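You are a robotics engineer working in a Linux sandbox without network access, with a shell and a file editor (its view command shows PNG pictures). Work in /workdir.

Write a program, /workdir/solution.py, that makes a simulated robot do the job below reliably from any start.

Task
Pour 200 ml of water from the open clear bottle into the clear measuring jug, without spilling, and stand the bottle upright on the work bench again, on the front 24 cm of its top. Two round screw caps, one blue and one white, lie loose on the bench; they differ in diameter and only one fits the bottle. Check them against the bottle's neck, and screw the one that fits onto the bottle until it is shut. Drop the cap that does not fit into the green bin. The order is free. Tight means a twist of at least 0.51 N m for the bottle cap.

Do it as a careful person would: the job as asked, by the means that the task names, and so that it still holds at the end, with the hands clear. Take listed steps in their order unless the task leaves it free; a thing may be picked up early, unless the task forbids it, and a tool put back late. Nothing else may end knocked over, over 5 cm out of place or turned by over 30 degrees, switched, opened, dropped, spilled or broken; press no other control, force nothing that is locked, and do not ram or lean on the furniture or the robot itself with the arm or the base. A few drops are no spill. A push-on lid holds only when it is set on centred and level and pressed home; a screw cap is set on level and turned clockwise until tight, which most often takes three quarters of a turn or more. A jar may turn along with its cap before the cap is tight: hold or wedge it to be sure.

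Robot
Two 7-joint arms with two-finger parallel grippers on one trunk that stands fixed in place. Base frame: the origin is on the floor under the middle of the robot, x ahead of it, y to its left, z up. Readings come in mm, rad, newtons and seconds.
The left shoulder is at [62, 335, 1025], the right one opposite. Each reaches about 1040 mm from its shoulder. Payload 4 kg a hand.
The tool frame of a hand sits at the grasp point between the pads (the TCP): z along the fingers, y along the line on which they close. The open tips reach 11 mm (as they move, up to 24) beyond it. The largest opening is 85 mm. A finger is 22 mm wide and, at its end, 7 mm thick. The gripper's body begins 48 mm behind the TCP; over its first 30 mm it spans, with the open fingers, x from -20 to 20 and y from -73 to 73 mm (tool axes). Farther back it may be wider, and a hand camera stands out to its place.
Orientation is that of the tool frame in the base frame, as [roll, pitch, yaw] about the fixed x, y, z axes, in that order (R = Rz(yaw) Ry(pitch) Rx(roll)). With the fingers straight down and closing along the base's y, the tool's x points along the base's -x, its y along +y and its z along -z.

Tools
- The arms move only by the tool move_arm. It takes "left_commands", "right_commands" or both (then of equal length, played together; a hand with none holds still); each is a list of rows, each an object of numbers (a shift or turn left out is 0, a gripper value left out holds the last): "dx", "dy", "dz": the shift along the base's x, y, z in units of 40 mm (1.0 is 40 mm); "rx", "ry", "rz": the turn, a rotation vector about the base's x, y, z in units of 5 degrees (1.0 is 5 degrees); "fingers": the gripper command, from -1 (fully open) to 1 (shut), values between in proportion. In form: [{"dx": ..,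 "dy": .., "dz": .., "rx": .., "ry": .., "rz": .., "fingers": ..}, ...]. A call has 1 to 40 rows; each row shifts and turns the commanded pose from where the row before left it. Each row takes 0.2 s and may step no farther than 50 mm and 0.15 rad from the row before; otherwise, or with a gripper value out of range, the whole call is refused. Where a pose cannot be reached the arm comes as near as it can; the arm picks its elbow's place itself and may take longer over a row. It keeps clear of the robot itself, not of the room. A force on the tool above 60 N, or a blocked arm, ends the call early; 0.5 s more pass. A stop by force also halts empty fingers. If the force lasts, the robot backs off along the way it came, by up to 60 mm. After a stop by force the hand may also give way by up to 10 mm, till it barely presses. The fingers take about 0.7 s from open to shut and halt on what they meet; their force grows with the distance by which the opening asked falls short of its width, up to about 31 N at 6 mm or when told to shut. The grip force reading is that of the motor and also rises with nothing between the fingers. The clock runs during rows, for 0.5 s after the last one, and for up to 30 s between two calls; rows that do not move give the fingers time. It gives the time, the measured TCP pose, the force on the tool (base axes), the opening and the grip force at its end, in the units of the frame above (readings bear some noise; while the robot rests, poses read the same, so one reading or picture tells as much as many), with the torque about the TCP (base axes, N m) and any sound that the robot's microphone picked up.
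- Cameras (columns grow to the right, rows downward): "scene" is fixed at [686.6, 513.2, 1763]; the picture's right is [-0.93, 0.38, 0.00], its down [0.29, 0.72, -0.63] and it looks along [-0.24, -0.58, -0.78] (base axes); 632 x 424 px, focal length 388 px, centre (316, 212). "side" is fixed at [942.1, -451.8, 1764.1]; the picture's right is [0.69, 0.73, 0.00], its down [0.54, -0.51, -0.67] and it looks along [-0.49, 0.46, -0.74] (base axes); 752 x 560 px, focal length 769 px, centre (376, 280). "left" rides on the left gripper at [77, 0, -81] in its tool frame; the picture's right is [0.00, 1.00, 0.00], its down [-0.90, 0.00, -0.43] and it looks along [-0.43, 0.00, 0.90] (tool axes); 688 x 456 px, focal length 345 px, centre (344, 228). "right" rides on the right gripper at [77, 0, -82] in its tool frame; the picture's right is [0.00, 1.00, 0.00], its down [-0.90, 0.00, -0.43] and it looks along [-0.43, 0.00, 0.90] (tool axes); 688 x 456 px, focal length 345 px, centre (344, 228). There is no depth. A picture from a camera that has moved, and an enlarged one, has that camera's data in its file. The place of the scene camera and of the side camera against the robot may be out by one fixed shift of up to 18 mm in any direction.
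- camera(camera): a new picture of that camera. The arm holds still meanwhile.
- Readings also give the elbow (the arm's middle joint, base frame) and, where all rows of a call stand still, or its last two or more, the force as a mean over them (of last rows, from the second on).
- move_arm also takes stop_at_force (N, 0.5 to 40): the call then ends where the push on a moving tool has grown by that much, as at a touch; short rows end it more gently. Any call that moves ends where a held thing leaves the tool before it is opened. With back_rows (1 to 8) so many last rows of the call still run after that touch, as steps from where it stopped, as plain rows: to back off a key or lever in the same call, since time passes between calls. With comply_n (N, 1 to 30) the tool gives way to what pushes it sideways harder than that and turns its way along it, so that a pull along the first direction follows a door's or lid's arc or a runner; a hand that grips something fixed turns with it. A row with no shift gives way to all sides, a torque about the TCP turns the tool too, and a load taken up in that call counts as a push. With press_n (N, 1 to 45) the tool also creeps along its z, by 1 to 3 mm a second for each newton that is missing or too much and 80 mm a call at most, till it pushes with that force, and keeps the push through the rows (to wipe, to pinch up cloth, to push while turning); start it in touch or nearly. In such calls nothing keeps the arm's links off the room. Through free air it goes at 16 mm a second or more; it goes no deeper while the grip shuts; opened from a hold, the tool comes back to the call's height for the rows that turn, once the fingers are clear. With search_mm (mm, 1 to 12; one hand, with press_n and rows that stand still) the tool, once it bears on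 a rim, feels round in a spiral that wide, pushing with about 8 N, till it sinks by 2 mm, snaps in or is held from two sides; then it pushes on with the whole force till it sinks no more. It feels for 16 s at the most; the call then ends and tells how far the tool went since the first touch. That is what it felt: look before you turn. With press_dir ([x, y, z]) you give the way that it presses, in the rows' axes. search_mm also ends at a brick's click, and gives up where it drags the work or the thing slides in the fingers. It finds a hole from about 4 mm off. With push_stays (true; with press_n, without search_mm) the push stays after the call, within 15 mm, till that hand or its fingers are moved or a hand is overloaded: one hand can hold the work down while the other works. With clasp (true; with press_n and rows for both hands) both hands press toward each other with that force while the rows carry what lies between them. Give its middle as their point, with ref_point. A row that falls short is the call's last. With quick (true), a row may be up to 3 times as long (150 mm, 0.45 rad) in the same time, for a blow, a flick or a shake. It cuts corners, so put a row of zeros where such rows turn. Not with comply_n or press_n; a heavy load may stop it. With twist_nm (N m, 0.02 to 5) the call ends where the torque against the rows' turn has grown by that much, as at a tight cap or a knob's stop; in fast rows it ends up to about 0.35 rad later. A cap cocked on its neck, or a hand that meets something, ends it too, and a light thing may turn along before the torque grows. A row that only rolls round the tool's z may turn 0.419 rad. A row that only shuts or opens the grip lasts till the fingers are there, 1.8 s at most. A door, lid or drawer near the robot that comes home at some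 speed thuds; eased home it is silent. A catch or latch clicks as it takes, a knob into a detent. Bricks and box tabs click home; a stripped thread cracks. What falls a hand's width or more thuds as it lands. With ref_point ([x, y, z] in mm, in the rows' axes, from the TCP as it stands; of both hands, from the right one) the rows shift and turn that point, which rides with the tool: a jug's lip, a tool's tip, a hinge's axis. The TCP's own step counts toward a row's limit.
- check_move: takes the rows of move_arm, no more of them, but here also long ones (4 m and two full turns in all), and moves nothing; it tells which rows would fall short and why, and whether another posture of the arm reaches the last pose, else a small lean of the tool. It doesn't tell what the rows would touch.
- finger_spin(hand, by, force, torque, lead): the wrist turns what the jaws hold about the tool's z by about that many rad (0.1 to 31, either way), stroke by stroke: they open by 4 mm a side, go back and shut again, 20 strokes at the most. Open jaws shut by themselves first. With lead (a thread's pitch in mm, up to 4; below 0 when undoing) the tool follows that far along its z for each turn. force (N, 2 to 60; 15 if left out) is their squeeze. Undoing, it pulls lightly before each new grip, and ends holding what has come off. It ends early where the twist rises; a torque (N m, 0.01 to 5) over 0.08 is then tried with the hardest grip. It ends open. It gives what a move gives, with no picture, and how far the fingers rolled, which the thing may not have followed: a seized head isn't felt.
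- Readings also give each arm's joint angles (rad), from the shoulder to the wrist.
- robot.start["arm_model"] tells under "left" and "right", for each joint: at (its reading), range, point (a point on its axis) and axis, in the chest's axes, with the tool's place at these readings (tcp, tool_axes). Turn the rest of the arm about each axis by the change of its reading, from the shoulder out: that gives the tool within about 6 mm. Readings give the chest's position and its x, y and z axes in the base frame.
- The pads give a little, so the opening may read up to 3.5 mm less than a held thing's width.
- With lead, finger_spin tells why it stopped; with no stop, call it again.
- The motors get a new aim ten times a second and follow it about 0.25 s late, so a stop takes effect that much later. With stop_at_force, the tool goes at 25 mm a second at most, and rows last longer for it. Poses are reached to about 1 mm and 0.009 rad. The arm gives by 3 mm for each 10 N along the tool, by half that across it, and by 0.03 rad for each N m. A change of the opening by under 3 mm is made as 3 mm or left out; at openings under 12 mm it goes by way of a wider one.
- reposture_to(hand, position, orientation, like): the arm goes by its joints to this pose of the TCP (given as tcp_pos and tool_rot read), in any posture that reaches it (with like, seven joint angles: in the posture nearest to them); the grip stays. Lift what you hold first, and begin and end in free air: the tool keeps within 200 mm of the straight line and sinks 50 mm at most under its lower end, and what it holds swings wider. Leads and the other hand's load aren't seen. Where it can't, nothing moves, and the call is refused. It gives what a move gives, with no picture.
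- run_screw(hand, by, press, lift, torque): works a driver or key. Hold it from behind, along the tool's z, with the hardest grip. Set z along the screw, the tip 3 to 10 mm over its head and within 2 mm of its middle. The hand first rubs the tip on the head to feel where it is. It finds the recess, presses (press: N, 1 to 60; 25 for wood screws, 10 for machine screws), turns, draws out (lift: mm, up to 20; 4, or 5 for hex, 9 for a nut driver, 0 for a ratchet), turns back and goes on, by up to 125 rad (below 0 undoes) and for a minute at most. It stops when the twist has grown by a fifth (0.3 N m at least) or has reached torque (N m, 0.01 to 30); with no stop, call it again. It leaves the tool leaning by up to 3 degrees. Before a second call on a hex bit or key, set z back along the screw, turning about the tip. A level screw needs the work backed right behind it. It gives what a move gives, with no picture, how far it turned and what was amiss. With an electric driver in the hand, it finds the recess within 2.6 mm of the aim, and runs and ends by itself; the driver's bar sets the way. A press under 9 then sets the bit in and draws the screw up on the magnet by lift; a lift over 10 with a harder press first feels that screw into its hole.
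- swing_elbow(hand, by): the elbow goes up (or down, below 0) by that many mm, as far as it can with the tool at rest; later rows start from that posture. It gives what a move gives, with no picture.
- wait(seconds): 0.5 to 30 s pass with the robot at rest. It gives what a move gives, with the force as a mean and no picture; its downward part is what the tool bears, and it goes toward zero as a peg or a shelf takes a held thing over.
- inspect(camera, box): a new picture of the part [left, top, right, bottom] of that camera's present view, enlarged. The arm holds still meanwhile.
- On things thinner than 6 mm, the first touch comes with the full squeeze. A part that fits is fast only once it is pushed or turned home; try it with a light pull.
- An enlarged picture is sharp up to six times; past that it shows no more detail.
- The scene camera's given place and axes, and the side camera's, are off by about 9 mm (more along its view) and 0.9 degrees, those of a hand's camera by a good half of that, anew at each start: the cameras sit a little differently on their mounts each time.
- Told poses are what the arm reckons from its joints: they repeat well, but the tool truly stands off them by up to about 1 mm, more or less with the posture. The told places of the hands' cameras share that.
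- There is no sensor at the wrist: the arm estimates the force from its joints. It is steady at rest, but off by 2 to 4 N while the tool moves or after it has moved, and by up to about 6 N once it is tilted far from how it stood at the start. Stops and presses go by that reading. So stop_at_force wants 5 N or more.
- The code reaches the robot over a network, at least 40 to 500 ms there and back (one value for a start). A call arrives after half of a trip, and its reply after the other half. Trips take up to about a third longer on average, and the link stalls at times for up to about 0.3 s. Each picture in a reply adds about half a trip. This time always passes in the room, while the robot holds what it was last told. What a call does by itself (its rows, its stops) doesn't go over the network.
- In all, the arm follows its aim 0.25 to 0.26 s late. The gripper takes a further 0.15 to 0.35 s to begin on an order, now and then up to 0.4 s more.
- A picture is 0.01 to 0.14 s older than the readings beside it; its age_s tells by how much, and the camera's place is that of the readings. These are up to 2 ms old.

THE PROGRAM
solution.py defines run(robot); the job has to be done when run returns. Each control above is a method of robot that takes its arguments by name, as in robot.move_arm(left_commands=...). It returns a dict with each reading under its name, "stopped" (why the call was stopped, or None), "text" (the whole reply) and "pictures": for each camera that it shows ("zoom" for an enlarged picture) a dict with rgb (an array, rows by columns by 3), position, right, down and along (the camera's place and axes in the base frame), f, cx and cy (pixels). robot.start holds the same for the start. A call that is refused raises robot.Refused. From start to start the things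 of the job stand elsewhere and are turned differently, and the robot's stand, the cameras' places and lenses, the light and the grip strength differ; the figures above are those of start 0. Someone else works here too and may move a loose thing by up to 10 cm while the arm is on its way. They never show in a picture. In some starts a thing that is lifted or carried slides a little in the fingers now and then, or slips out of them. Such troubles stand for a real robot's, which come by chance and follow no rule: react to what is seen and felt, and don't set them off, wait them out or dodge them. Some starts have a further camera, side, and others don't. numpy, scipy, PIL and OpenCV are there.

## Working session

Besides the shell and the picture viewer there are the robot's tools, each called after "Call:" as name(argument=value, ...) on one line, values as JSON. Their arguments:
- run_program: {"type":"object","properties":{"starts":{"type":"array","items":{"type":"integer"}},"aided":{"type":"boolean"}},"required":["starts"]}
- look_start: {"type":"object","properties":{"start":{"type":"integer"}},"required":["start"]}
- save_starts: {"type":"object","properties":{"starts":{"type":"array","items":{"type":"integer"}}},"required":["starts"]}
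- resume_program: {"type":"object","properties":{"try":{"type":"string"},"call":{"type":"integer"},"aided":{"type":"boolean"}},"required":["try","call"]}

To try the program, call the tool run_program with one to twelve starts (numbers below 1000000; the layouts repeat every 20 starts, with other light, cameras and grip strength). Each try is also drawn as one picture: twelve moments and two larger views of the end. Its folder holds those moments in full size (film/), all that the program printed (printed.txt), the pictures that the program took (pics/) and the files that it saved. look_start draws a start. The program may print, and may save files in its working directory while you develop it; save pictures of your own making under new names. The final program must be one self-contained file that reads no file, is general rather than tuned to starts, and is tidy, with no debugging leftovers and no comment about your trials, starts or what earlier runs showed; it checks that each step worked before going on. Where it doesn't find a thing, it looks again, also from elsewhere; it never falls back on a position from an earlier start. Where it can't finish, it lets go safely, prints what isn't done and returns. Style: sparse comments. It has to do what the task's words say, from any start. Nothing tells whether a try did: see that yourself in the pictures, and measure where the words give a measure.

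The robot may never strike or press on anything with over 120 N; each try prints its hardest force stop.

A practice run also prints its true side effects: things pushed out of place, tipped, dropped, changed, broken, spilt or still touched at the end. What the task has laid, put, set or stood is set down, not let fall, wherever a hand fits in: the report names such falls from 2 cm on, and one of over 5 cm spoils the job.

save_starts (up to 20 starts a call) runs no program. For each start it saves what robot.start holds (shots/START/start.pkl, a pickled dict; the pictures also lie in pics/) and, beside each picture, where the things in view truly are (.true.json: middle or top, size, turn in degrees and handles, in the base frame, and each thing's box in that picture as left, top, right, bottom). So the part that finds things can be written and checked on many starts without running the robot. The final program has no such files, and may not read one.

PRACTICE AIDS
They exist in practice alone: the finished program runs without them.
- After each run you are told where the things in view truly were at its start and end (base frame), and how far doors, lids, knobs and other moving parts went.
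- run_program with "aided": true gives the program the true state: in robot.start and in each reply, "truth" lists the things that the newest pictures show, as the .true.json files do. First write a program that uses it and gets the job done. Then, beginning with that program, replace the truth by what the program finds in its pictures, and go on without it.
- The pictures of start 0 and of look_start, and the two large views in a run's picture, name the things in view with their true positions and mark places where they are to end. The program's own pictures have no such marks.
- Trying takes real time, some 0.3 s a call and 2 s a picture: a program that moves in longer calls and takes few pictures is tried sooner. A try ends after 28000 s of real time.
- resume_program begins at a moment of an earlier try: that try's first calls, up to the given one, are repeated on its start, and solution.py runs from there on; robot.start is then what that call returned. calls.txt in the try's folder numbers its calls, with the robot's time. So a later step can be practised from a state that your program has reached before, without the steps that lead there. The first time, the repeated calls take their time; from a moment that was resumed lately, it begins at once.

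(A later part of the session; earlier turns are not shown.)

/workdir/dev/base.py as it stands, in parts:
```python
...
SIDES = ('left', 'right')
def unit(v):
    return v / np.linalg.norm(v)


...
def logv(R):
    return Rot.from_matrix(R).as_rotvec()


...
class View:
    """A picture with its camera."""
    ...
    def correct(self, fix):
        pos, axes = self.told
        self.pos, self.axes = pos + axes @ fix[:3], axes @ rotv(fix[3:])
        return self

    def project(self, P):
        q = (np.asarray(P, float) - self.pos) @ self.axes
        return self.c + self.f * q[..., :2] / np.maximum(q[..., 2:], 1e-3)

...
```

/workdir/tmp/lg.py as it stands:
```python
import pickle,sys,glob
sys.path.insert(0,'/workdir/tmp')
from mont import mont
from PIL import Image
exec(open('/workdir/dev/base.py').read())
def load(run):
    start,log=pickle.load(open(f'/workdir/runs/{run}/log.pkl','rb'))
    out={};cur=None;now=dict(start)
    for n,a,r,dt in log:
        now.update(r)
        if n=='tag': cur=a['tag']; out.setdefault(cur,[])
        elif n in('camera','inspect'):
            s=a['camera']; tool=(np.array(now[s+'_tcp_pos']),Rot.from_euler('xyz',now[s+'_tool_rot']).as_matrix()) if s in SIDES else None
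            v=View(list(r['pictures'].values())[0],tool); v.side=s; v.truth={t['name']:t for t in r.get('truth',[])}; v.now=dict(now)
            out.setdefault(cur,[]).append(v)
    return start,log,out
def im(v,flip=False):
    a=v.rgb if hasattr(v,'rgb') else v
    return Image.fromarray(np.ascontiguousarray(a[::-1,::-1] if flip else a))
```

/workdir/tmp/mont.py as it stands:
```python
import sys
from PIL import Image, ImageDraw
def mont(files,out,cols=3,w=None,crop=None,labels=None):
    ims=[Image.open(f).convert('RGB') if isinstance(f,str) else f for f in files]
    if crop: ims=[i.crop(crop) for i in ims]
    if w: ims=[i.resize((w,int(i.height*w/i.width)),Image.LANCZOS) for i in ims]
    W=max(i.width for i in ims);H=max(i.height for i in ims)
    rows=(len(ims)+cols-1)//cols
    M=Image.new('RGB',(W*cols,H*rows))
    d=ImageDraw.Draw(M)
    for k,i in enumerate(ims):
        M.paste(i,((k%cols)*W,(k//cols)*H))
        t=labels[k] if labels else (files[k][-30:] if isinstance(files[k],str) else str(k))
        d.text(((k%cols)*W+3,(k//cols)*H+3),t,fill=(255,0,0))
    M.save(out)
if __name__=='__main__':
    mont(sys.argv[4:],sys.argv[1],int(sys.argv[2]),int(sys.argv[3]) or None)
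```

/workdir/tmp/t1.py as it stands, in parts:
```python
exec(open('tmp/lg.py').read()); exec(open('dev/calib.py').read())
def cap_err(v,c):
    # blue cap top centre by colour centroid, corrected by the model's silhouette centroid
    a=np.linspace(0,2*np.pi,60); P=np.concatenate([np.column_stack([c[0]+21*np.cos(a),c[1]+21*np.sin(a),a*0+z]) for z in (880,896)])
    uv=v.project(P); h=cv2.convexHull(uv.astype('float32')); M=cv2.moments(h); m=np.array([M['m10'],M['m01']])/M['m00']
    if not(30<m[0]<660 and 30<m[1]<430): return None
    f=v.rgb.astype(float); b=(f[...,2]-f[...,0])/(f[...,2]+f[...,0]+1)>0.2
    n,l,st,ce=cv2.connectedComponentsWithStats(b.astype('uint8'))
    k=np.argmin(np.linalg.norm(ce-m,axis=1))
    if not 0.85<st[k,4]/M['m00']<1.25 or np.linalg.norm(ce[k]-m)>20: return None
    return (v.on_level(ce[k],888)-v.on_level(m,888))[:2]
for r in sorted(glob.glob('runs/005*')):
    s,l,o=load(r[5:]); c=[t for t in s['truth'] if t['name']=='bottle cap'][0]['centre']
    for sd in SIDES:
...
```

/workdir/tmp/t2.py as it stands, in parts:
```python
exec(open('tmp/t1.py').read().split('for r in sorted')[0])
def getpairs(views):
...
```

View /workdir/tmp/m1.png

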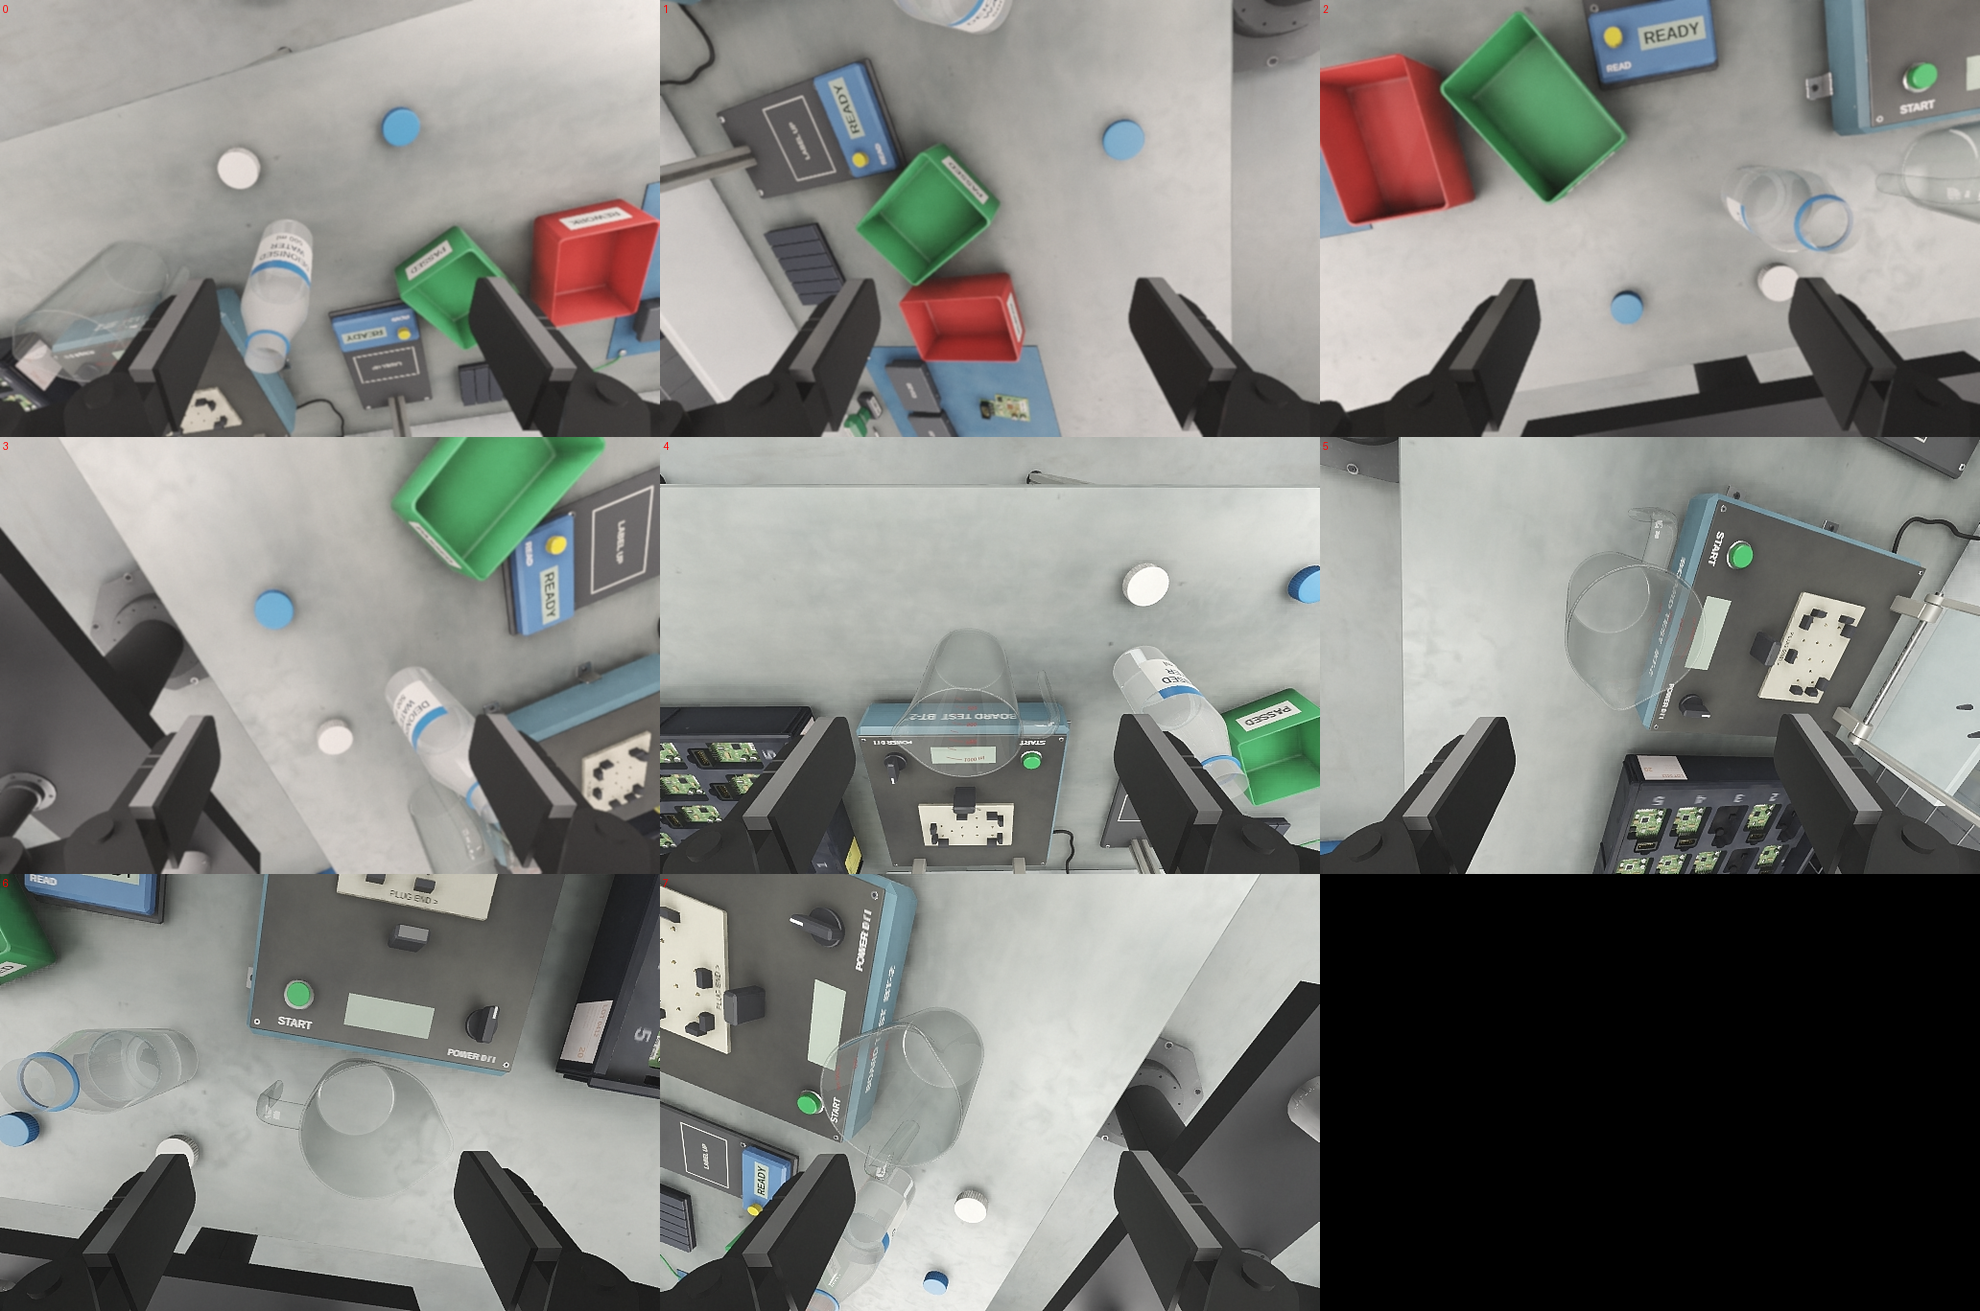

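```bash
cd /workdir && python -c "
exec(open('tmp/lg.py').read())
s,l,o=load('005_start5')
for sd in SIDES:
    v0=View(s['pictures'][sd]); p=np.array(s[sd+'_tcp_pos']); R=Rot.from_euler('xyz',s[sd+'_tool_rot']).as_matrix()
    m=R.T@(v0.pos-p),R.T@v0.axes
    print(sd,m[0],v0.f,v0.c)
    for v in o['survey']:
        if v.side!=sd: continue
        p,R=v.tool
        print(v.pos-(p+R@m[0]),np.degrees(logv(v.axes@(R@m[1]).T)))
for n,a,r,dt in l[:14]:
    if n=='camera': print({k:(v if k!='pictures' else {kk:vv for kk,vv in list(v.values())[0].items() if kk!='rgb'}) for k,v in r.items() if k!='truth'})
v=o['survey'][0]
a=im(View(s['pictures']['left'])).crop((0,256,688,456)).resize((1892,550),Image.BICUBIC)
b=im(o['survey'][6]).crop((0,256,688,456)).resize((1892,550),Image.BICUBIC)
mont([a.point(lambda x:255*(x/255)**0.6),b.point(lambda x:255*(x/255)**0.6)],'tmp/m1.png',1)
"
```

```text
left [ 77.    -1.18 -81.  ] 344.8 [343.5 227.5]
[ 0.12  0.63 -0.39] [-0.14  0.04  0.  ]
[-1.31 -0.2  -0.66] [-0.   -0.07 -0.01]
[-0.78 -1.95  0.1 ] [ 0.03 -0.1   0.04]
[ 0.56 -1.03  0.47] [ 0.04  0.04 -0.06]
right [ 77.3    0.22 -80.4 ] 344.8 [343.5 227.5]
[-0.01 -0.44  0.22] [ 0.02 -0.    0.01]
[-0.62 -0.55  0.03] [-0.05 -0.01  0.04]
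[-0.84  0.29 -0.61] [-0.1   0.08  0.04]
[-0.43  0.36  0.73] [-0.12  0.06  0.11]
{'stopped': None, 'text': 'taken', 'taken': '', 'pictures': {'position': array([ 358.3,  120.9, 1274.6]), 'right': array([0.25, 0.97, 0.  ]), 'down': array([ 0.83, -0.22,  0.51]), 'along': array([ 0.49, -0.12, -0.86]), 'f': 344.8, 'cx': 344.0, 'cy': 228.0, 'age_s': 0.046}}
{'stopped': None, 'text': 'taken', 'taken': '', 'pictures': {'position': array([ 345.3, -219.6, 1274.1]), 'right': array([-0.,  1., -0.]), 'down': array([0.86, 0.  , 0.51]), 'along': array([ 0.51,  0.  , -0.86]), 'f': 344.8, 'cx': 344.0, 'cy': 228.0, 'age_s': 0.032}}
{'stopped': None, 'text': 'taken', 'taken': '', 'pictures': {'position': array([ 499.5,   80.8, 1278.7]), 'right': array([-0.93,  0.25, -0.26]), 'down': array([0.13, 0.9 , 0.41]), 'along': array([ 0.33,  0.35, -0.87]), 'f': 344.8, 'cx': 344.0, 'cy': 228.0, 'age_s': 0.029}}
{'stopped': None, 'text': 'taken', 'taken': '', 'pictures': {'position': array([ 499.3, -150.9, 1278.1]), 'right': array([0.93, 0.25, 0.26]), 'down': array([ 0.13, -0.9 ,  0.41]), 'along': array([ 0.34, -0.35, -0.87]), 'f': 344.8, 'cx': 344.0, 'cy': 228.0, 'age_s': 0.049}}
{'stopped': None, 'text': 'taken', 'taken': '', 'pictures': {'position': array([ 673.6,  100.3, 1296.9]), 'right': array([-0.17, -0.99,  0.  ]), 'down': array([-0.97,  0.17,  0.2 ]), 'along': array([-0.2 ,  0.03, -0.98]), 'f': 344.8, 'cx': 344.0, 'cy': 228.0, 'age_s': 0.023}}
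```

View /workdir/tmp/m1.png

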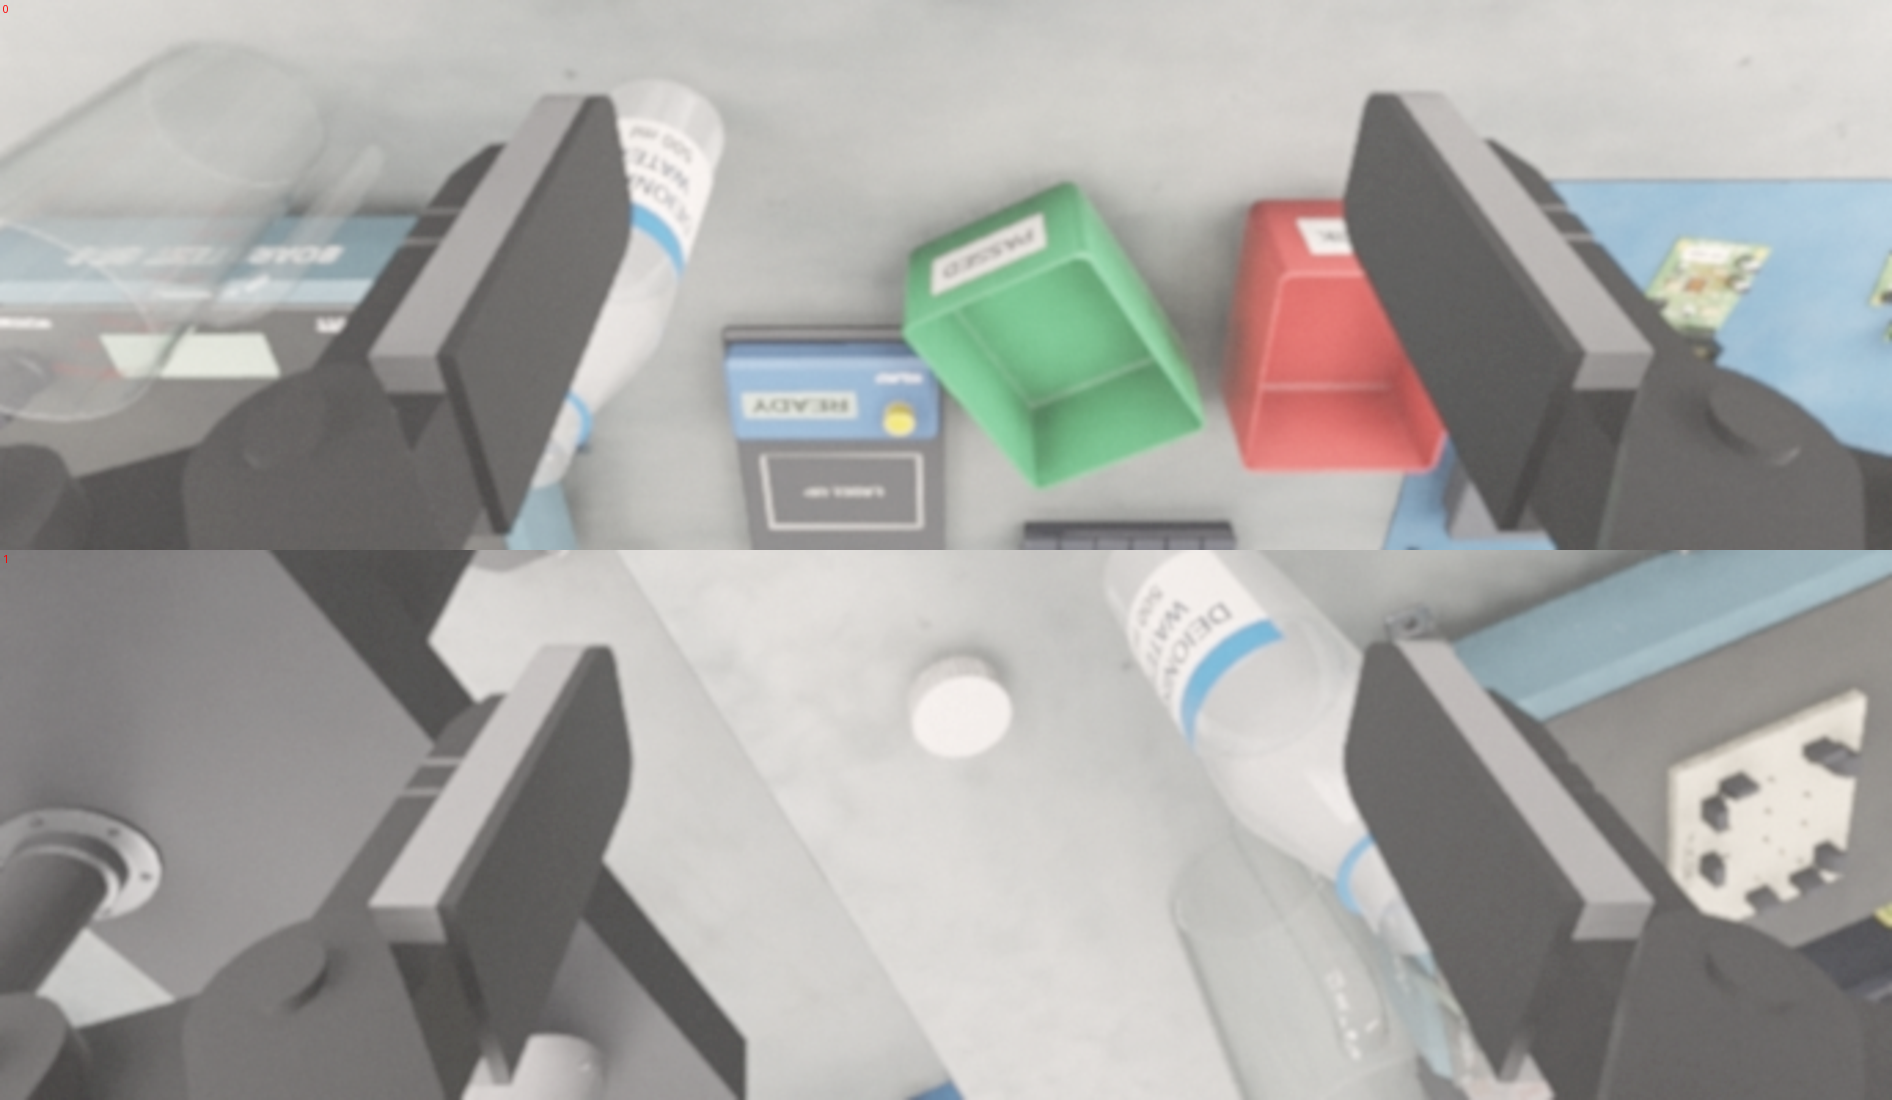

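```bash
cd /workdir && cat > tmp/f1.py <<'E'
exec(open('tmp/lg.py').read())
from scipy.ndimage import map_coordinates, gaussian_filter
def sample(img,uv): return map_coordinates(img,[uv[...,1],uv[...,0]],order=1,mode='nearest')
# edges of the +y pad: ends, and the way toward the brighter side
def edges(m):
    E=[((-11,m[0],-18),(-11,m[0],6),(-1,0,0)),
       ((-7,42.6,m[1]),(7,42.6,m[1]),(0,0,1)),
       ((11,45,m[2]),(11,48.5,m[2]),(0,0,1)),
       ((11,m[3],-24),(11,m[3],7),(0,1,0)),
       ((11,45,m[4]),(11,49,m[4]),(0,0,1)),
       ((11,m[5],-24),(11,m[5],-8),(0,-1,0))]
    P=[];T=[];B=[];K=[]
    for k,(a,b,c) in enumerate(E):
        a,b,c=map(np.array,(a,b,c)); n=max(4,int(np.linalg.norm(b-a)/1.5))
        for s in (1,-1):
            f=np.array([1,s,1])
            for t in np.linspace(0,1,n): P.append((a+(b-a)*t)*f);T.append(unit(b-a)*f);B.append(c*f);K.append(k)
    return np.array(P,float),np.array(T),np.array(B,float),np.array(K)
def normals(v,P,T,B):
    uv=v.project(P); t=v.project(P+T*.1)-uv; n=t[:,::-1]*[1,-1]; n/=np.linalg.norm(n,axis=1)[:,None]
    return uv,n*np.sign(((v.project(P+B*.1)-uv)*n).sum(1))[:,None]
def toolview(v,tool):
    p,R=tool
    return View(dict(rgb=v.rgb,position=R.T@(v.told[0]-p),right=R.T@v.told[1][:,0],down=R.T@v.told[1][:,1],along=R.T@v.told[1][:,2],f=v.f,cx=v.c[0]+.5,cy=v.c[1]+.5))
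def find_edges(g,uv,n,reach):
    s=np.arange(-reach,reach+.01,.25)
    q=uv[:,None]+n[:,None]*s[:,None]
    d=sample(g,q+n[:,None]*.75)-sample(g,q-n[:,None]*.75)
    k=np.clip(d.argmax(1),1,len(s)-2); i=np.arange(len(k)); a,b,c=d[i,k-1],d[i,k],d[i,k+1]
    off=s[k]+.25*np.clip(.5*(a-c)/np.minimum(a-2*b+c,-1e-9),-1,1)
    return uv+n*off[:,None],b
def fit(v,g,m):
    P,T,B,K=edges(m); uv,n=normals(v.correct(np.zeros(6)),P,T,B)
    gs=gaussian_filter(g,1.5)
    r=np.arange(-9,9.1,.75); G=np.stack(np.meshgrid(r,r,r),-1).reshape(-1,3)
    q=v.project(P[None]-(G@v.axes.T)[:,None])
    d=sample(gs,q+n*1.5)-sample(gs,q-n*1.5)
    fix=np.r_[G[np.clip(d,-15,15).sum(1).argmax()],0,0,0]
    gs=gaussian_filter(g,.7)
    for reach in (4,2.5,1.5):
        uv,n=normals(v.correct(fix),P,T,B); e,w=find_edges(gs,uv,n,reach); w=np.clip(w/6,0,1)
        f=lambda x:np.r_[((v.correct(x).project(P)-e)*n).sum(1)*w,x[:3]/20,x[3:]/.03]
        s=least_squares(f,fix,loss='cauchy',f_scale=.3,x_scale=[1,1,1,.01,.01,.01]); fix=s.x
    res=((v.correct(fix).project(P)-e)*n).sum(1)
    return fix,res,K,(e,n,w)
M0=np.array([42.6,11,11,43.85,-26.5,50.1])
if __name__=='__main__':
    D=[];ims=[]
    for r in sorted(glob.glob('runs/00[45]*')):
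        s,l,o=load(r[5:])
        for sd in SIDES:
            tool=(np.array(s[sd+'_tcp_pos']),Rot.from_euler('xyz',s[sd+'_tool_rot']).as_matrix())
            vs=[View(s['pictures'][sd])]+[v for v in o.get('survey',o.get(None)) if v.side==sd]
            g=np.mean([x.rgb.mean(2) for x in vs],0); v=toolview(vs[0],tool)
            fix,res,K,e=fit(v,g,M0); D.append((v,e))
            print(r[5:],sd,v.told[0],fix[:3],np.degrees(fix[3:]),np.array([np.median(res[K==k]) for k in range(6)]),np.std(res).round(2))
            if len(ims)<3:
                a=cv2.resize(cv2.cvtColor((255*(g/255)**.6).astype('uint8'),cv2.COLOR_GRAY2RGB)[256:,100:588],None,fx=4,fy=4,interpolation=cv2.INTER_CUBIC)
                for u in v.project(edges(M0)[0]): cv2.circle(a,tuple(np.round((u+.5-[100,256])*4-.5).astype(int).tolist()),2,(255,0,0),-1)
                ims.append(Image.fromarray(a))
    mont(ims[:2],'tmp/m1.png',1)
E
python tmp/f1.py
```

```text
004_start1 left [ 77.   -0.6 -81. ] [0.92 3.05 3.56] [-0.13  0.13  0.16] [ 0.02  0.02 -0.79 -0.03 -0.05 -1.49] 0.63
004_start1 right [ 77.24   0.08 -80.55] [ 4.01 -1.75 -4.81] [-0.71 -0.81  0.54] [ 0.72 -0.14  0.98 -0.1   0.67 -0.43] 1.05
004_start10 left [ 76.5    0.88 -80.7 ] [ 0.4   2.85 -3.72] [-0.12  0.12 -0.51] [-0.14 -0.05  1.27 -0.13  0.04 -1.51] 0.66
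004_start10 right [ 76.4   -0.11 -80.7 ] [ 0.12  3.44 -0.66] [ 0.63 -0.31  0.03] [-0.04 -0.04  1.48 -0.07 -0.02 -1.49] 0.66
004_start3 left [ 77.3   -0.27 -80.7 ] [3.72 5.24 9.16] [ 0.24 -0.1  -0.56] [-0.21 -0.05  1.46 -0.13  0.03 -1.5 ] 0.66
004_start3 right [ 78.8    0.09 -79.6 ] [ 0.49  9.01 -3.03] [-0.81  0.18 -0.04] [-0.33 -0.16  1.15 -0.16  0.12 -1.43] 0.71
004_start7 left [ 76.56  -0.38 -80.95] [-1.1   5.71 -4.34] [ 0.08 -0.21 -0.29] [-0.28 -0.14  0.65 -0.15  0.07  0.46] 0.62
004_start7 right [ 77.1   -0.21 -80.6 ] [ 5.71  4.17 -7.63] [-0.28 -0.69  0.36] [ 0.8  -0.86  1.01 -0.77  0.32 -0.3 ] 1.04
005_start0 left [ 77.46  -0.19 -80.55] [ 4.14  0.62 -8.1 ] [0.08 1.   0.61] [-0.07 -0.04  0.66 -0.09 -0.02 -1.5 ] 0.64
005_start0 right [ 77.1   0.1 -80.8] [-2.97 -0.33  3.7 ] [ 0.69 -0.03  0.22] [ 0.07 -1.49  1.19 -0.03  0.03 -1.48] 0.87
005_start1 left [ 77.   -0.6 -81. ] [0.9  3.04 3.54] [-0.13  0.14  0.16] [ 0.02  0.01 -1.34 -0.01 -0.04 -1.49] 0.65
005_start1 right [ 77.24   0.08 -80.55] [ 3.9  -1.68 -4.83] [-0.65 -0.77  0.5 ] [ 0.74 -0.16  0.91 -0.1   0.45 -0.41] 1.03
005_start2 left [ 75.8    0.18 -80.8 ] [-1.19  0.94 -4.03] [-0.18 -0.16 -0.01] [-0.38 -0.12 -0.8  -0.16  0.06  0.65] 0.63
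005_start2 right [ 76.6   -0.17 -80.4 ] [-2.39  3.6   4.67] [0.23 0.3  0.08] [-0.29 -0.11  0.54 -0.14  0.04 -1.53] 0.61
005_start4 left [ 77.22  -0.22 -80.88] [-4.48  0.63 -5.46] [ 0.19 -0.7  -0.81] [-0.08 -0.03  0.42 -0.11  0.02 -1.49] 0.62
005_start4 right [ 76.84   0.27 -80.85] [-5.99  3.2  -8.43] [-0.54  0.1  -0.21] [-0.35 -0.09 -0.94 -0.19  0.05 -1.55] 0.6
005_start5 left [ 77.    -1.18 -81.  ] [-3.38  3.78  5.23] [ 0.41 -0.23  0.25] [ 0.14  0.11 -1.18  0.05 -0.13 -1.49] 0.66
005_start5 right [ 77.3    0.22 -80.4 ] [0.77 4.39 9.82] [-0.04  0.5   0.49] [-0.43 -0.14  0.94 -0.17  0.09 -0.02] 0.58
005_start8 left [ 77.7    0.32 -80.8 ] [-2.83  0.63 -3.86] [ 0.59 -0.03  0.16] [-0.01 -1.49  0.16 -0.05 -0.55 -1.51] 0.76
005_start8 right [ 77.    -0.08 -80.6 ] [ 3.86  0.68 -9.12] [ 0.05 -0.09 -0.29] [-0.22 -1.52 -0.   -0.12 -0.08 -1.53] 0.78
```

View /workdir/tmp/m1.png

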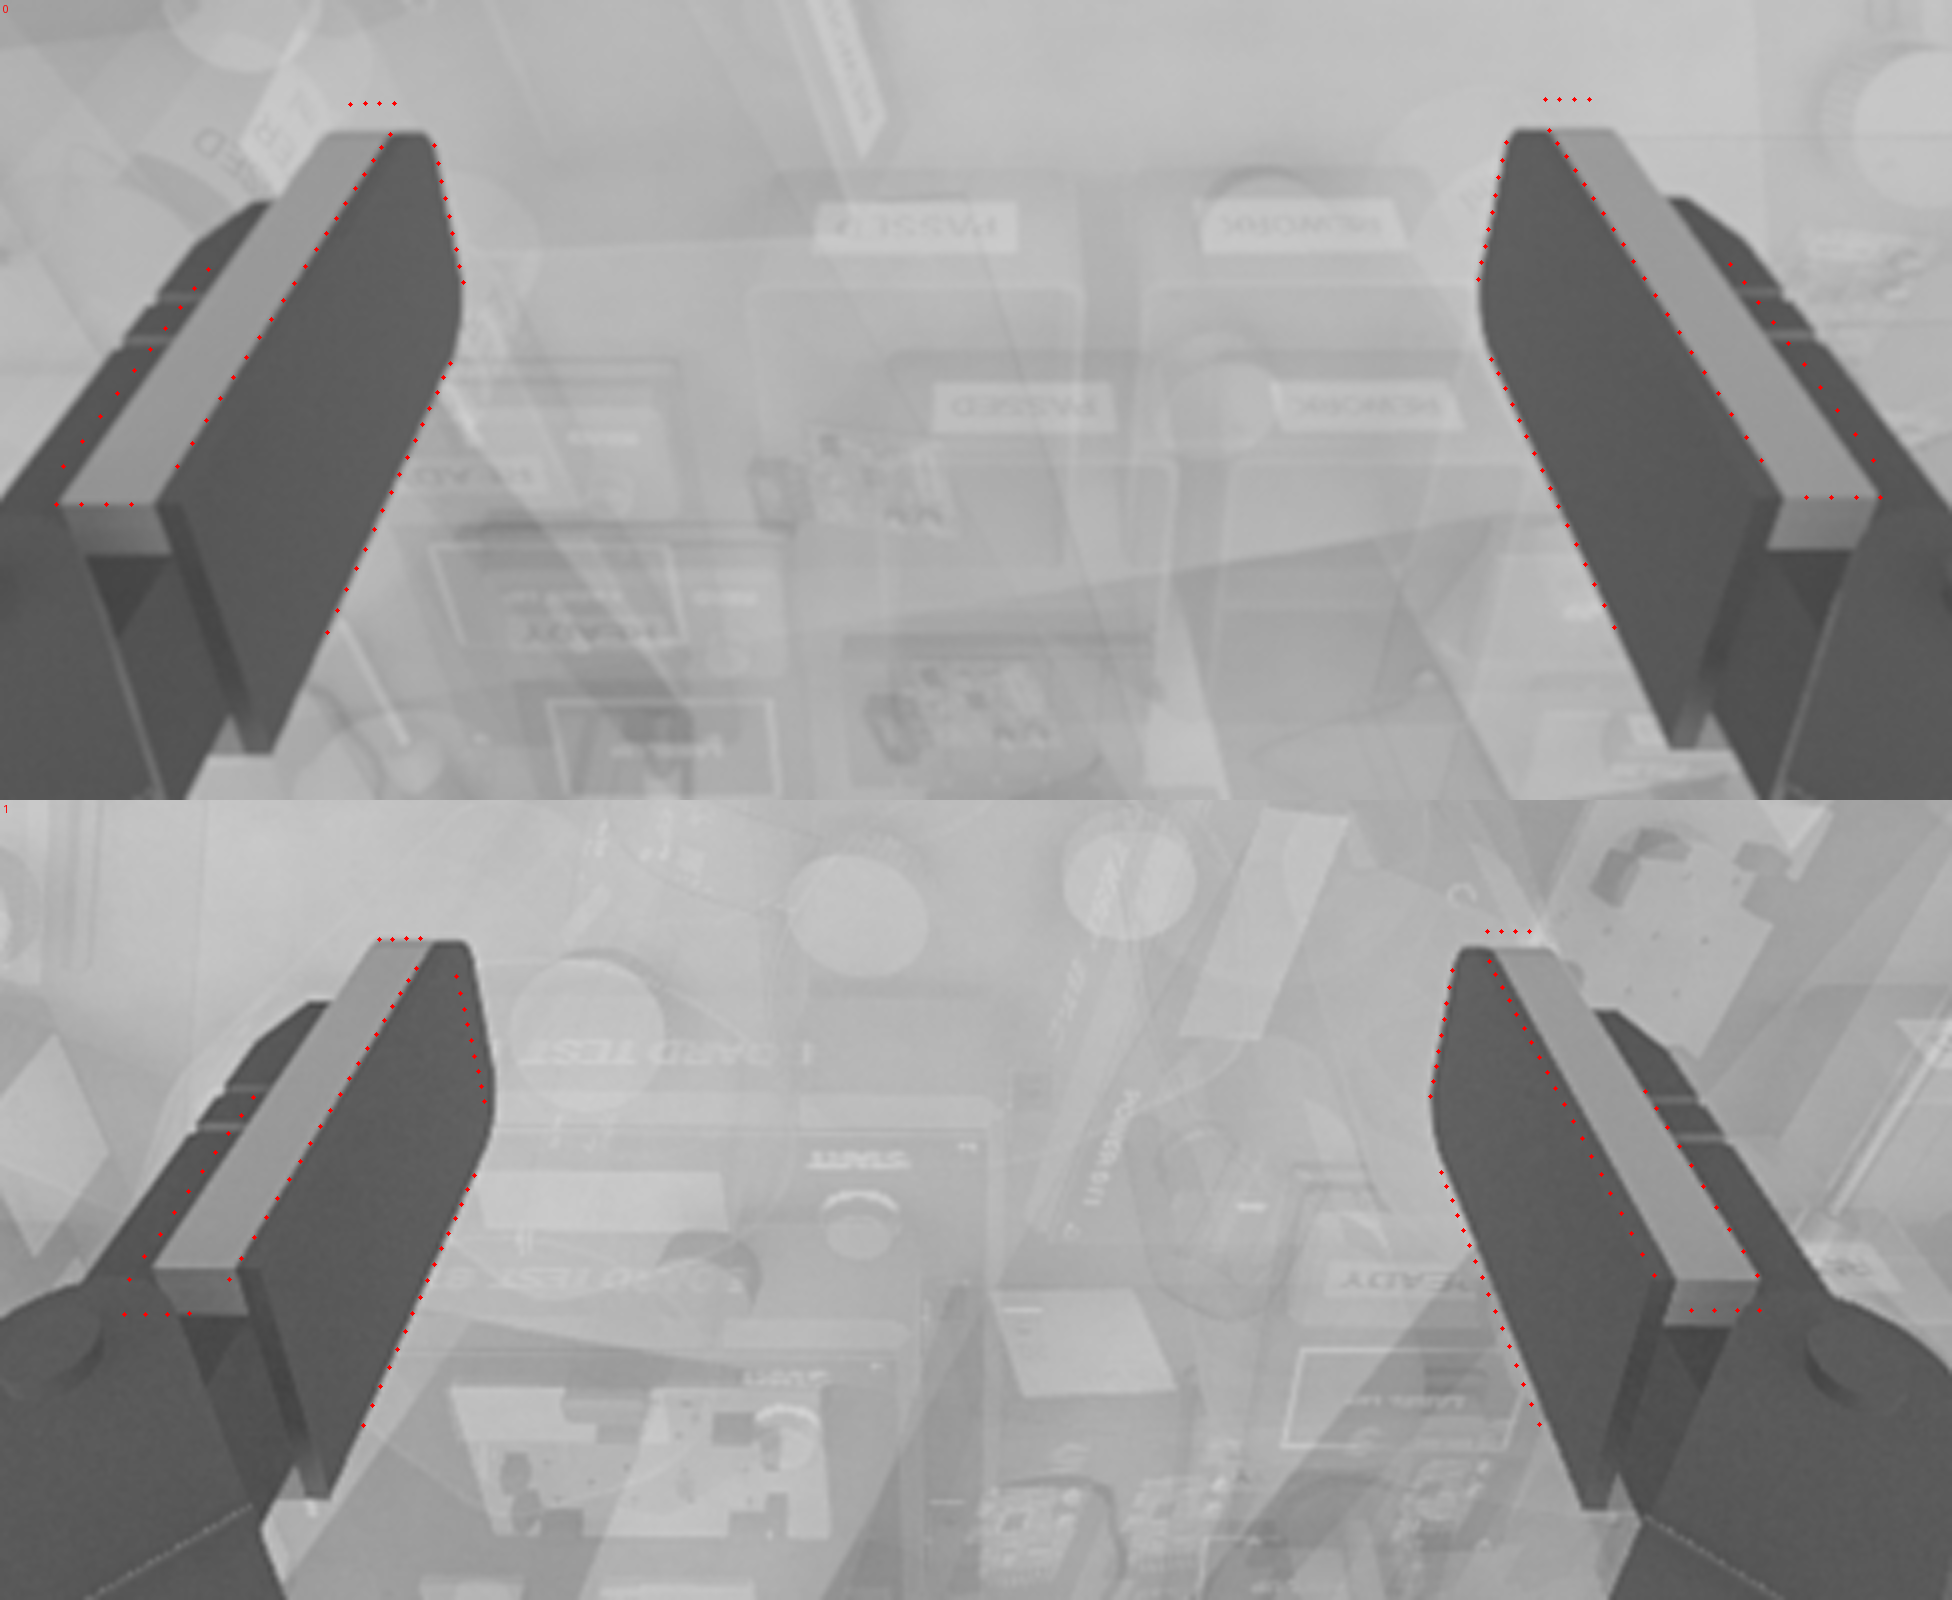

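```bash
cd /workdir && cat > tmp/f2.py <<'E'
__name__='x'; exec(open('tmp/f1.py').read())
m=np.array([42.6,11,7.2,43.85,-26.5,48.6])
S=[]
for r in sorted(glob.glob('runs/00[45]*')):
    s,l,o=load(r[5:])
    for sd in SIDES:
        tool=(np.array(s[sd+'_tcp_pos']),Rot.from_euler('xyz',s[sd+'_tool_rot']).as_matrix())
        vs=[View(s['pictures'][sd])]+[v for v in o.get('survey',o.get(None)) if v.side==sd]
        S.append((r[5:]+sd,toolview(vs[0],tool),np.mean([x.rgb.mean(2) for x in vs],0),vs,s))
for it in range(2):
    F=[fit(v,g,m) for _,v,g,_,_ in S]
    def f(x):
        P=edges(np.r_[42.6,x[:5]])[0]; out=[]
        for (_,v,g,_,_),(fx,res,K,(e,n,w)),y in zip(S,F,x[5:].reshape(-1,6)):
            out+=[((v.correct(y).project(P)-e)*n).sum(1)*w/.3,y[:3]/3,y[3:]/.006]
        return np.concatenate(out)
    x=least_squares(f,np.r_[m[1:],np.concatenate([a[0] for a in F])],loss='cauchy',x_scale='jac',max_nfev=15).x
    m=np.r_[42.6,x[:5]]; print(m)
for (nm,v,g,vs,s) in S:
    fix,res,K,e=fit(v,g,m)
    print(nm,fix[:3],np.degrees(fix[3:]),np.array([np.median(res[K==k]) for k in range(6)]),np.std(res).round(2))
X=x[5:].reshape(-1,6); print(X.mean(0)[:3],np.degrees(X.mean(0)[3:]),X.std(0)[:3],np.degrees(X.std(0)[3:]))
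src=open('tmp/t1.py').read(); exec(src[src.index('def cap_err'):src.index('for r in sorted')])
for (nm,v,g,vs,s) in S:
    if 'truth' not in s: continue
    c=[t for t in s['truth'] if t['name']=='bottle cap'][0]['centre']; fix=fit(v,g,m)[0]
    print(nm,[e.round(1).tolist() for e in [cap_err(u.correct(fix),c) for u in vs] if e is not None])
E
python tmp/f2.py
```

```text
[ 42.6   11.     7.2   43.85 -26.5   48.6 ]
[ 42.6   11.     7.2   43.85 -26.5   48.6 ]
004_start1left [0.9  3.02 3.59] [-0.16  0.14  0.16] [-0.02  0.04 -0.18  0.05  0.    1.25] 0.49
004_start1right [ 1.16  0.95 -6.67] [ 0.01 -0.07 -0.36] [-0.18 -0.06 -0.15 -0.04  0.12  1.21] 0.48
004_start10left [ 0.39  2.83 -3.68] [-0.16  0.12 -0.52] [-0.18 -0.05 -0.09 -0.05  0.08  1.08] 0.47
004_start10right [ 0.14  3.38 -0.63] [ 0.58 -0.32  0.04] [-0.1  -0.01 -0.12  0.01  0.03  1.27] 0.54
004_start3left [3.72 5.18 9.21] [ 0.18 -0.1  -0.56] [-0.26 -0.04 -0.14 -0.05  0.1   1.2 ] 0.51
004_start3right [ 0.69  9.28 -3.02] [-0.66  0.1   0.01] [-0.42 -0.27  0.01 -0.07  0.39  0.9 ] 0.47
004_start7left [-1.    5.83 -4.32] [ 0.15 -0.25 -0.27] [-0.35 -0.18  0.06 -0.09  0.08  0.88] 0.44
004_start7right [ 4.6   5.72 -9.14] [-0.27 -0.56 -0.01] [ 0.18  0.03 -0.05  0.14 -0.03  1.37] 0.48
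005_start0left [ 4.15  0.57 -8.06] [0.03 1.   0.61] [-0.14 -0.02 -0.25 -0.02  0.05  1.17] 0.47
005_start0right [-3.06  1.12  0.98] [0.74 0.01 0.2 ] [-0.01  0.05 -0.17  0.06  0.03  1.36] 0.51
005_start1left [0.86 3.07 3.56] [-0.12  0.15  0.14] [-0.01 -0.   -0.07  0.04  0.01  1.27] 0.5
005_start1right [ 1.15  0.93 -6.66] [-0.   -0.07 -0.37] [-0.18 -0.06 -0.16 -0.03  0.11  1.21] 0.48
005_start2left [-1.29  1.27 -4.03] [ 0.01 -0.12 -0.03] [-0.46 -0.25  0.01 -0.1   0.1   0.9 ] 0.45
005_start2right [-2.61  3.64  4.7 ] [0.24 0.38 0.01] [-0.35 -0.14  0.03 -0.06  0.25  1.13] 0.49
005_start4left [-4.53  0.63 -5.41] [ 0.17 -0.68 -0.83] [-0.14 -0.05 -0.11 -0.02  0.1   1.16] 0.47
005_start4right [-6.21  3.49 -8.35] [-0.4   0.19 -0.24] [-0.43 -0.28  0.02 -0.06  0.18  0.86] 0.44
005_start5left [-3.46  3.82  5.25] [ 0.42 -0.2   0.21] [ 0.09  0.1  -0.21  0.12 -0.06  1.4 ] 0.51
005_start5right [0.55 4.57 9.83] [0.07 0.6  0.42] [-0.48 -0.26  0.02 -0.07  0.23  1.02] 0.52
005_start8left [-2.89  1.65 -6.83] [0.3  0.01 0.18] [-0.08  0.04 -0.05  0.   -0.02  1.21] 0.47
005_start8right [  3.86   1.93 -12.26] [-0.13 -0.09 -0.29] [-0.24 -0.09 -0.07 -0.06  0.09  1.1 ] 0.47
[-0.14  3.14 -2.1 ] [ 0.05  0.01 -0.07] [2.92 2.15 6.17] [0.32 0.36 0.34]
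005_start0left [[-0.4, -0.3], [0.0, -0.5], [-1.2, -0.9], [-1.7, -1.6], [-0.0, -1.4]]
005_start0right [[-0.0, -0.4], [-0.3, -2.0]]
005_start1left [[0.6, -0.0], [0.6, -0.5], [-0.6, -0.8], [-0.5, -2.2], [0.9, -1.0]]
005_start1right [[2.1, 1.1], [1.6, 0.3]]
005_start2left [[1.0, -1.0], [0.8, -1.1], [1.9, -2.5], [2.7, -1.7], [2.5, 0.5]]
005_start2right [[0.8, -0.5], [1.0, -0.8]]
005_start4left [[1.9, -0.4], [1.7, -0.7], [0.8, -1.0], [-0.7, -2.5], [1.5, -1.8]]
005_start4right [[2.6, 1.3], [2.4, 0.6]]
005_start5left [[0.6, -0.3], [0.9, -0.4], [1.1, -0.4]]
005_start5right [[0.4, 0.1]]
005_start8left [[0.7, -1.2], [0.9, -1.4], [0.7, -0.3], [-1.2, -0.5], [-0.2, -0.7]]
005_start8right [[0.5, -0.0], [0.2, -0.3]]
```

```bash
cd /workdir && python -c "
exec(open('tmp/lg.py').read())
I=[];L=[]
for k in (0,1,2,4,5,8):
    s,l,o=load(f'005_start{k}')
    for t,i in (('jug2',1),('jug2',0),('jug_low',1)):
        I.append(im(o[t][i],1));L.append(f'{k} {t}')
mont(I[:9],'tmp/m1.png',3,660,labels=L[:9]);mont(I[9:],'tmp/m2.png',3,660,labels=L[9:])
"; for k in 0 2 5; do grep -E '^[0-9]{2}\.[05] ' runs/005_start$k/printed.txt; done
```

```text
69.5 47.9 [-3.01, -2.99] 2
71.0 51.7 [-3.55, -3.54] 4
72.5 58.1 [-3.62, -3.61, -3.63, -3.63] 2
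74.0 64.7 [-2.7, -2.68, -2.67, -2.66] 7
75.5 71.2 [-2.87, -2.87, -2.87, -2.86] 9
77.0 77.8 [-3.0, -2.95, -2.88, -2.86] 26
78.5 84.4 [-3.22, -3.15, -3.13, -3.11] 39
80.0 91.0 [-3.99, -3.91, -3.87, -3.84] 58
81.5 97.5 [-3.28, -3.19, -3.11, -3.06] 84
83.0 104.1 [-2.6, -2.5, -2.44, -2.4] 109
84.5 110.6 [-2.61, -2.56, -2.47, -2.4] 135
86.0 117.2 [-1.69, -1.58, -1.53, -1.48] 160
69.5 50.4 [-1.35, -1.34] 1
71.0 54.0 [-1.43, -1.41] 4
72.5 60.4 [-1.92, -1.92, -1.92, -1.94] 1
74.0 67.0 [-2.35, -2.36, -2.33, -2.33] 4
75.5 73.4 [-1.01, -0.99, -1.0, -1.0] 5
77.0 79.8 [-3.58, -3.6, -3.61, -3.62] 0
78.5 86.2 [-2.32, -2.32, -2.34, -2.34] -2
80.0 92.6 [-2.08, -2.1, -2.1, -2.08] -2
81.5 99.0 [-2.33, -2.32, -2.3, -2.29] 2
83.0 105.4 [-1.81, -1.92, -1.88, -1.84] -1
84.5 111.8 [-1.97, -1.86, -1.77, -1.73] 28
86.0 118.5 [-0.87, -0.75, -0.7, -0.64] 56
87.5 124.9 [-1.2, -1.39, -1.32, -1.28] 47
89.0 131.2 [-1.62, -1.52, -1.46, -1.42] 71
69.5 45.1 [-0.76, -0.75] 1
71.0 48.5 [-1.49, -1.5] 0
72.5 54.6 [-1.35, -1.35, -1.36, -1.35] 0
74.0 60.7 [-1.9, -1.89, -1.89, -1.88] 2
75.5 66.8 [-2.69, -2.67, -2.67, -2.68] 4
77.0 72.8 [-1.79, -1.78, -1.78, -1.78] 5
78.5 78.9 [-1.7, -1.7, -1.7, -1.72] 2
80.0 84.9 [-1.18, -1.2, -1.22, -1.21] -1
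81.5 91.0 [-1.61, -1.58, -1.57, -1.56] 5
83.0 97.1 [-1.45, -1.37, -1.31, -1.25] 29
84.5 103.1 [-1.07, -1.01, -0.98, -0.94] 45
86.0 109.2 [-1.35, -1.27, -1.19, -1.14] 71
87.5 115.3 [0.62, 0.71, 0.77, 0.82] 95
89.0 121.3 [0.25, 0.32, 0.37, 0.39] 113
```

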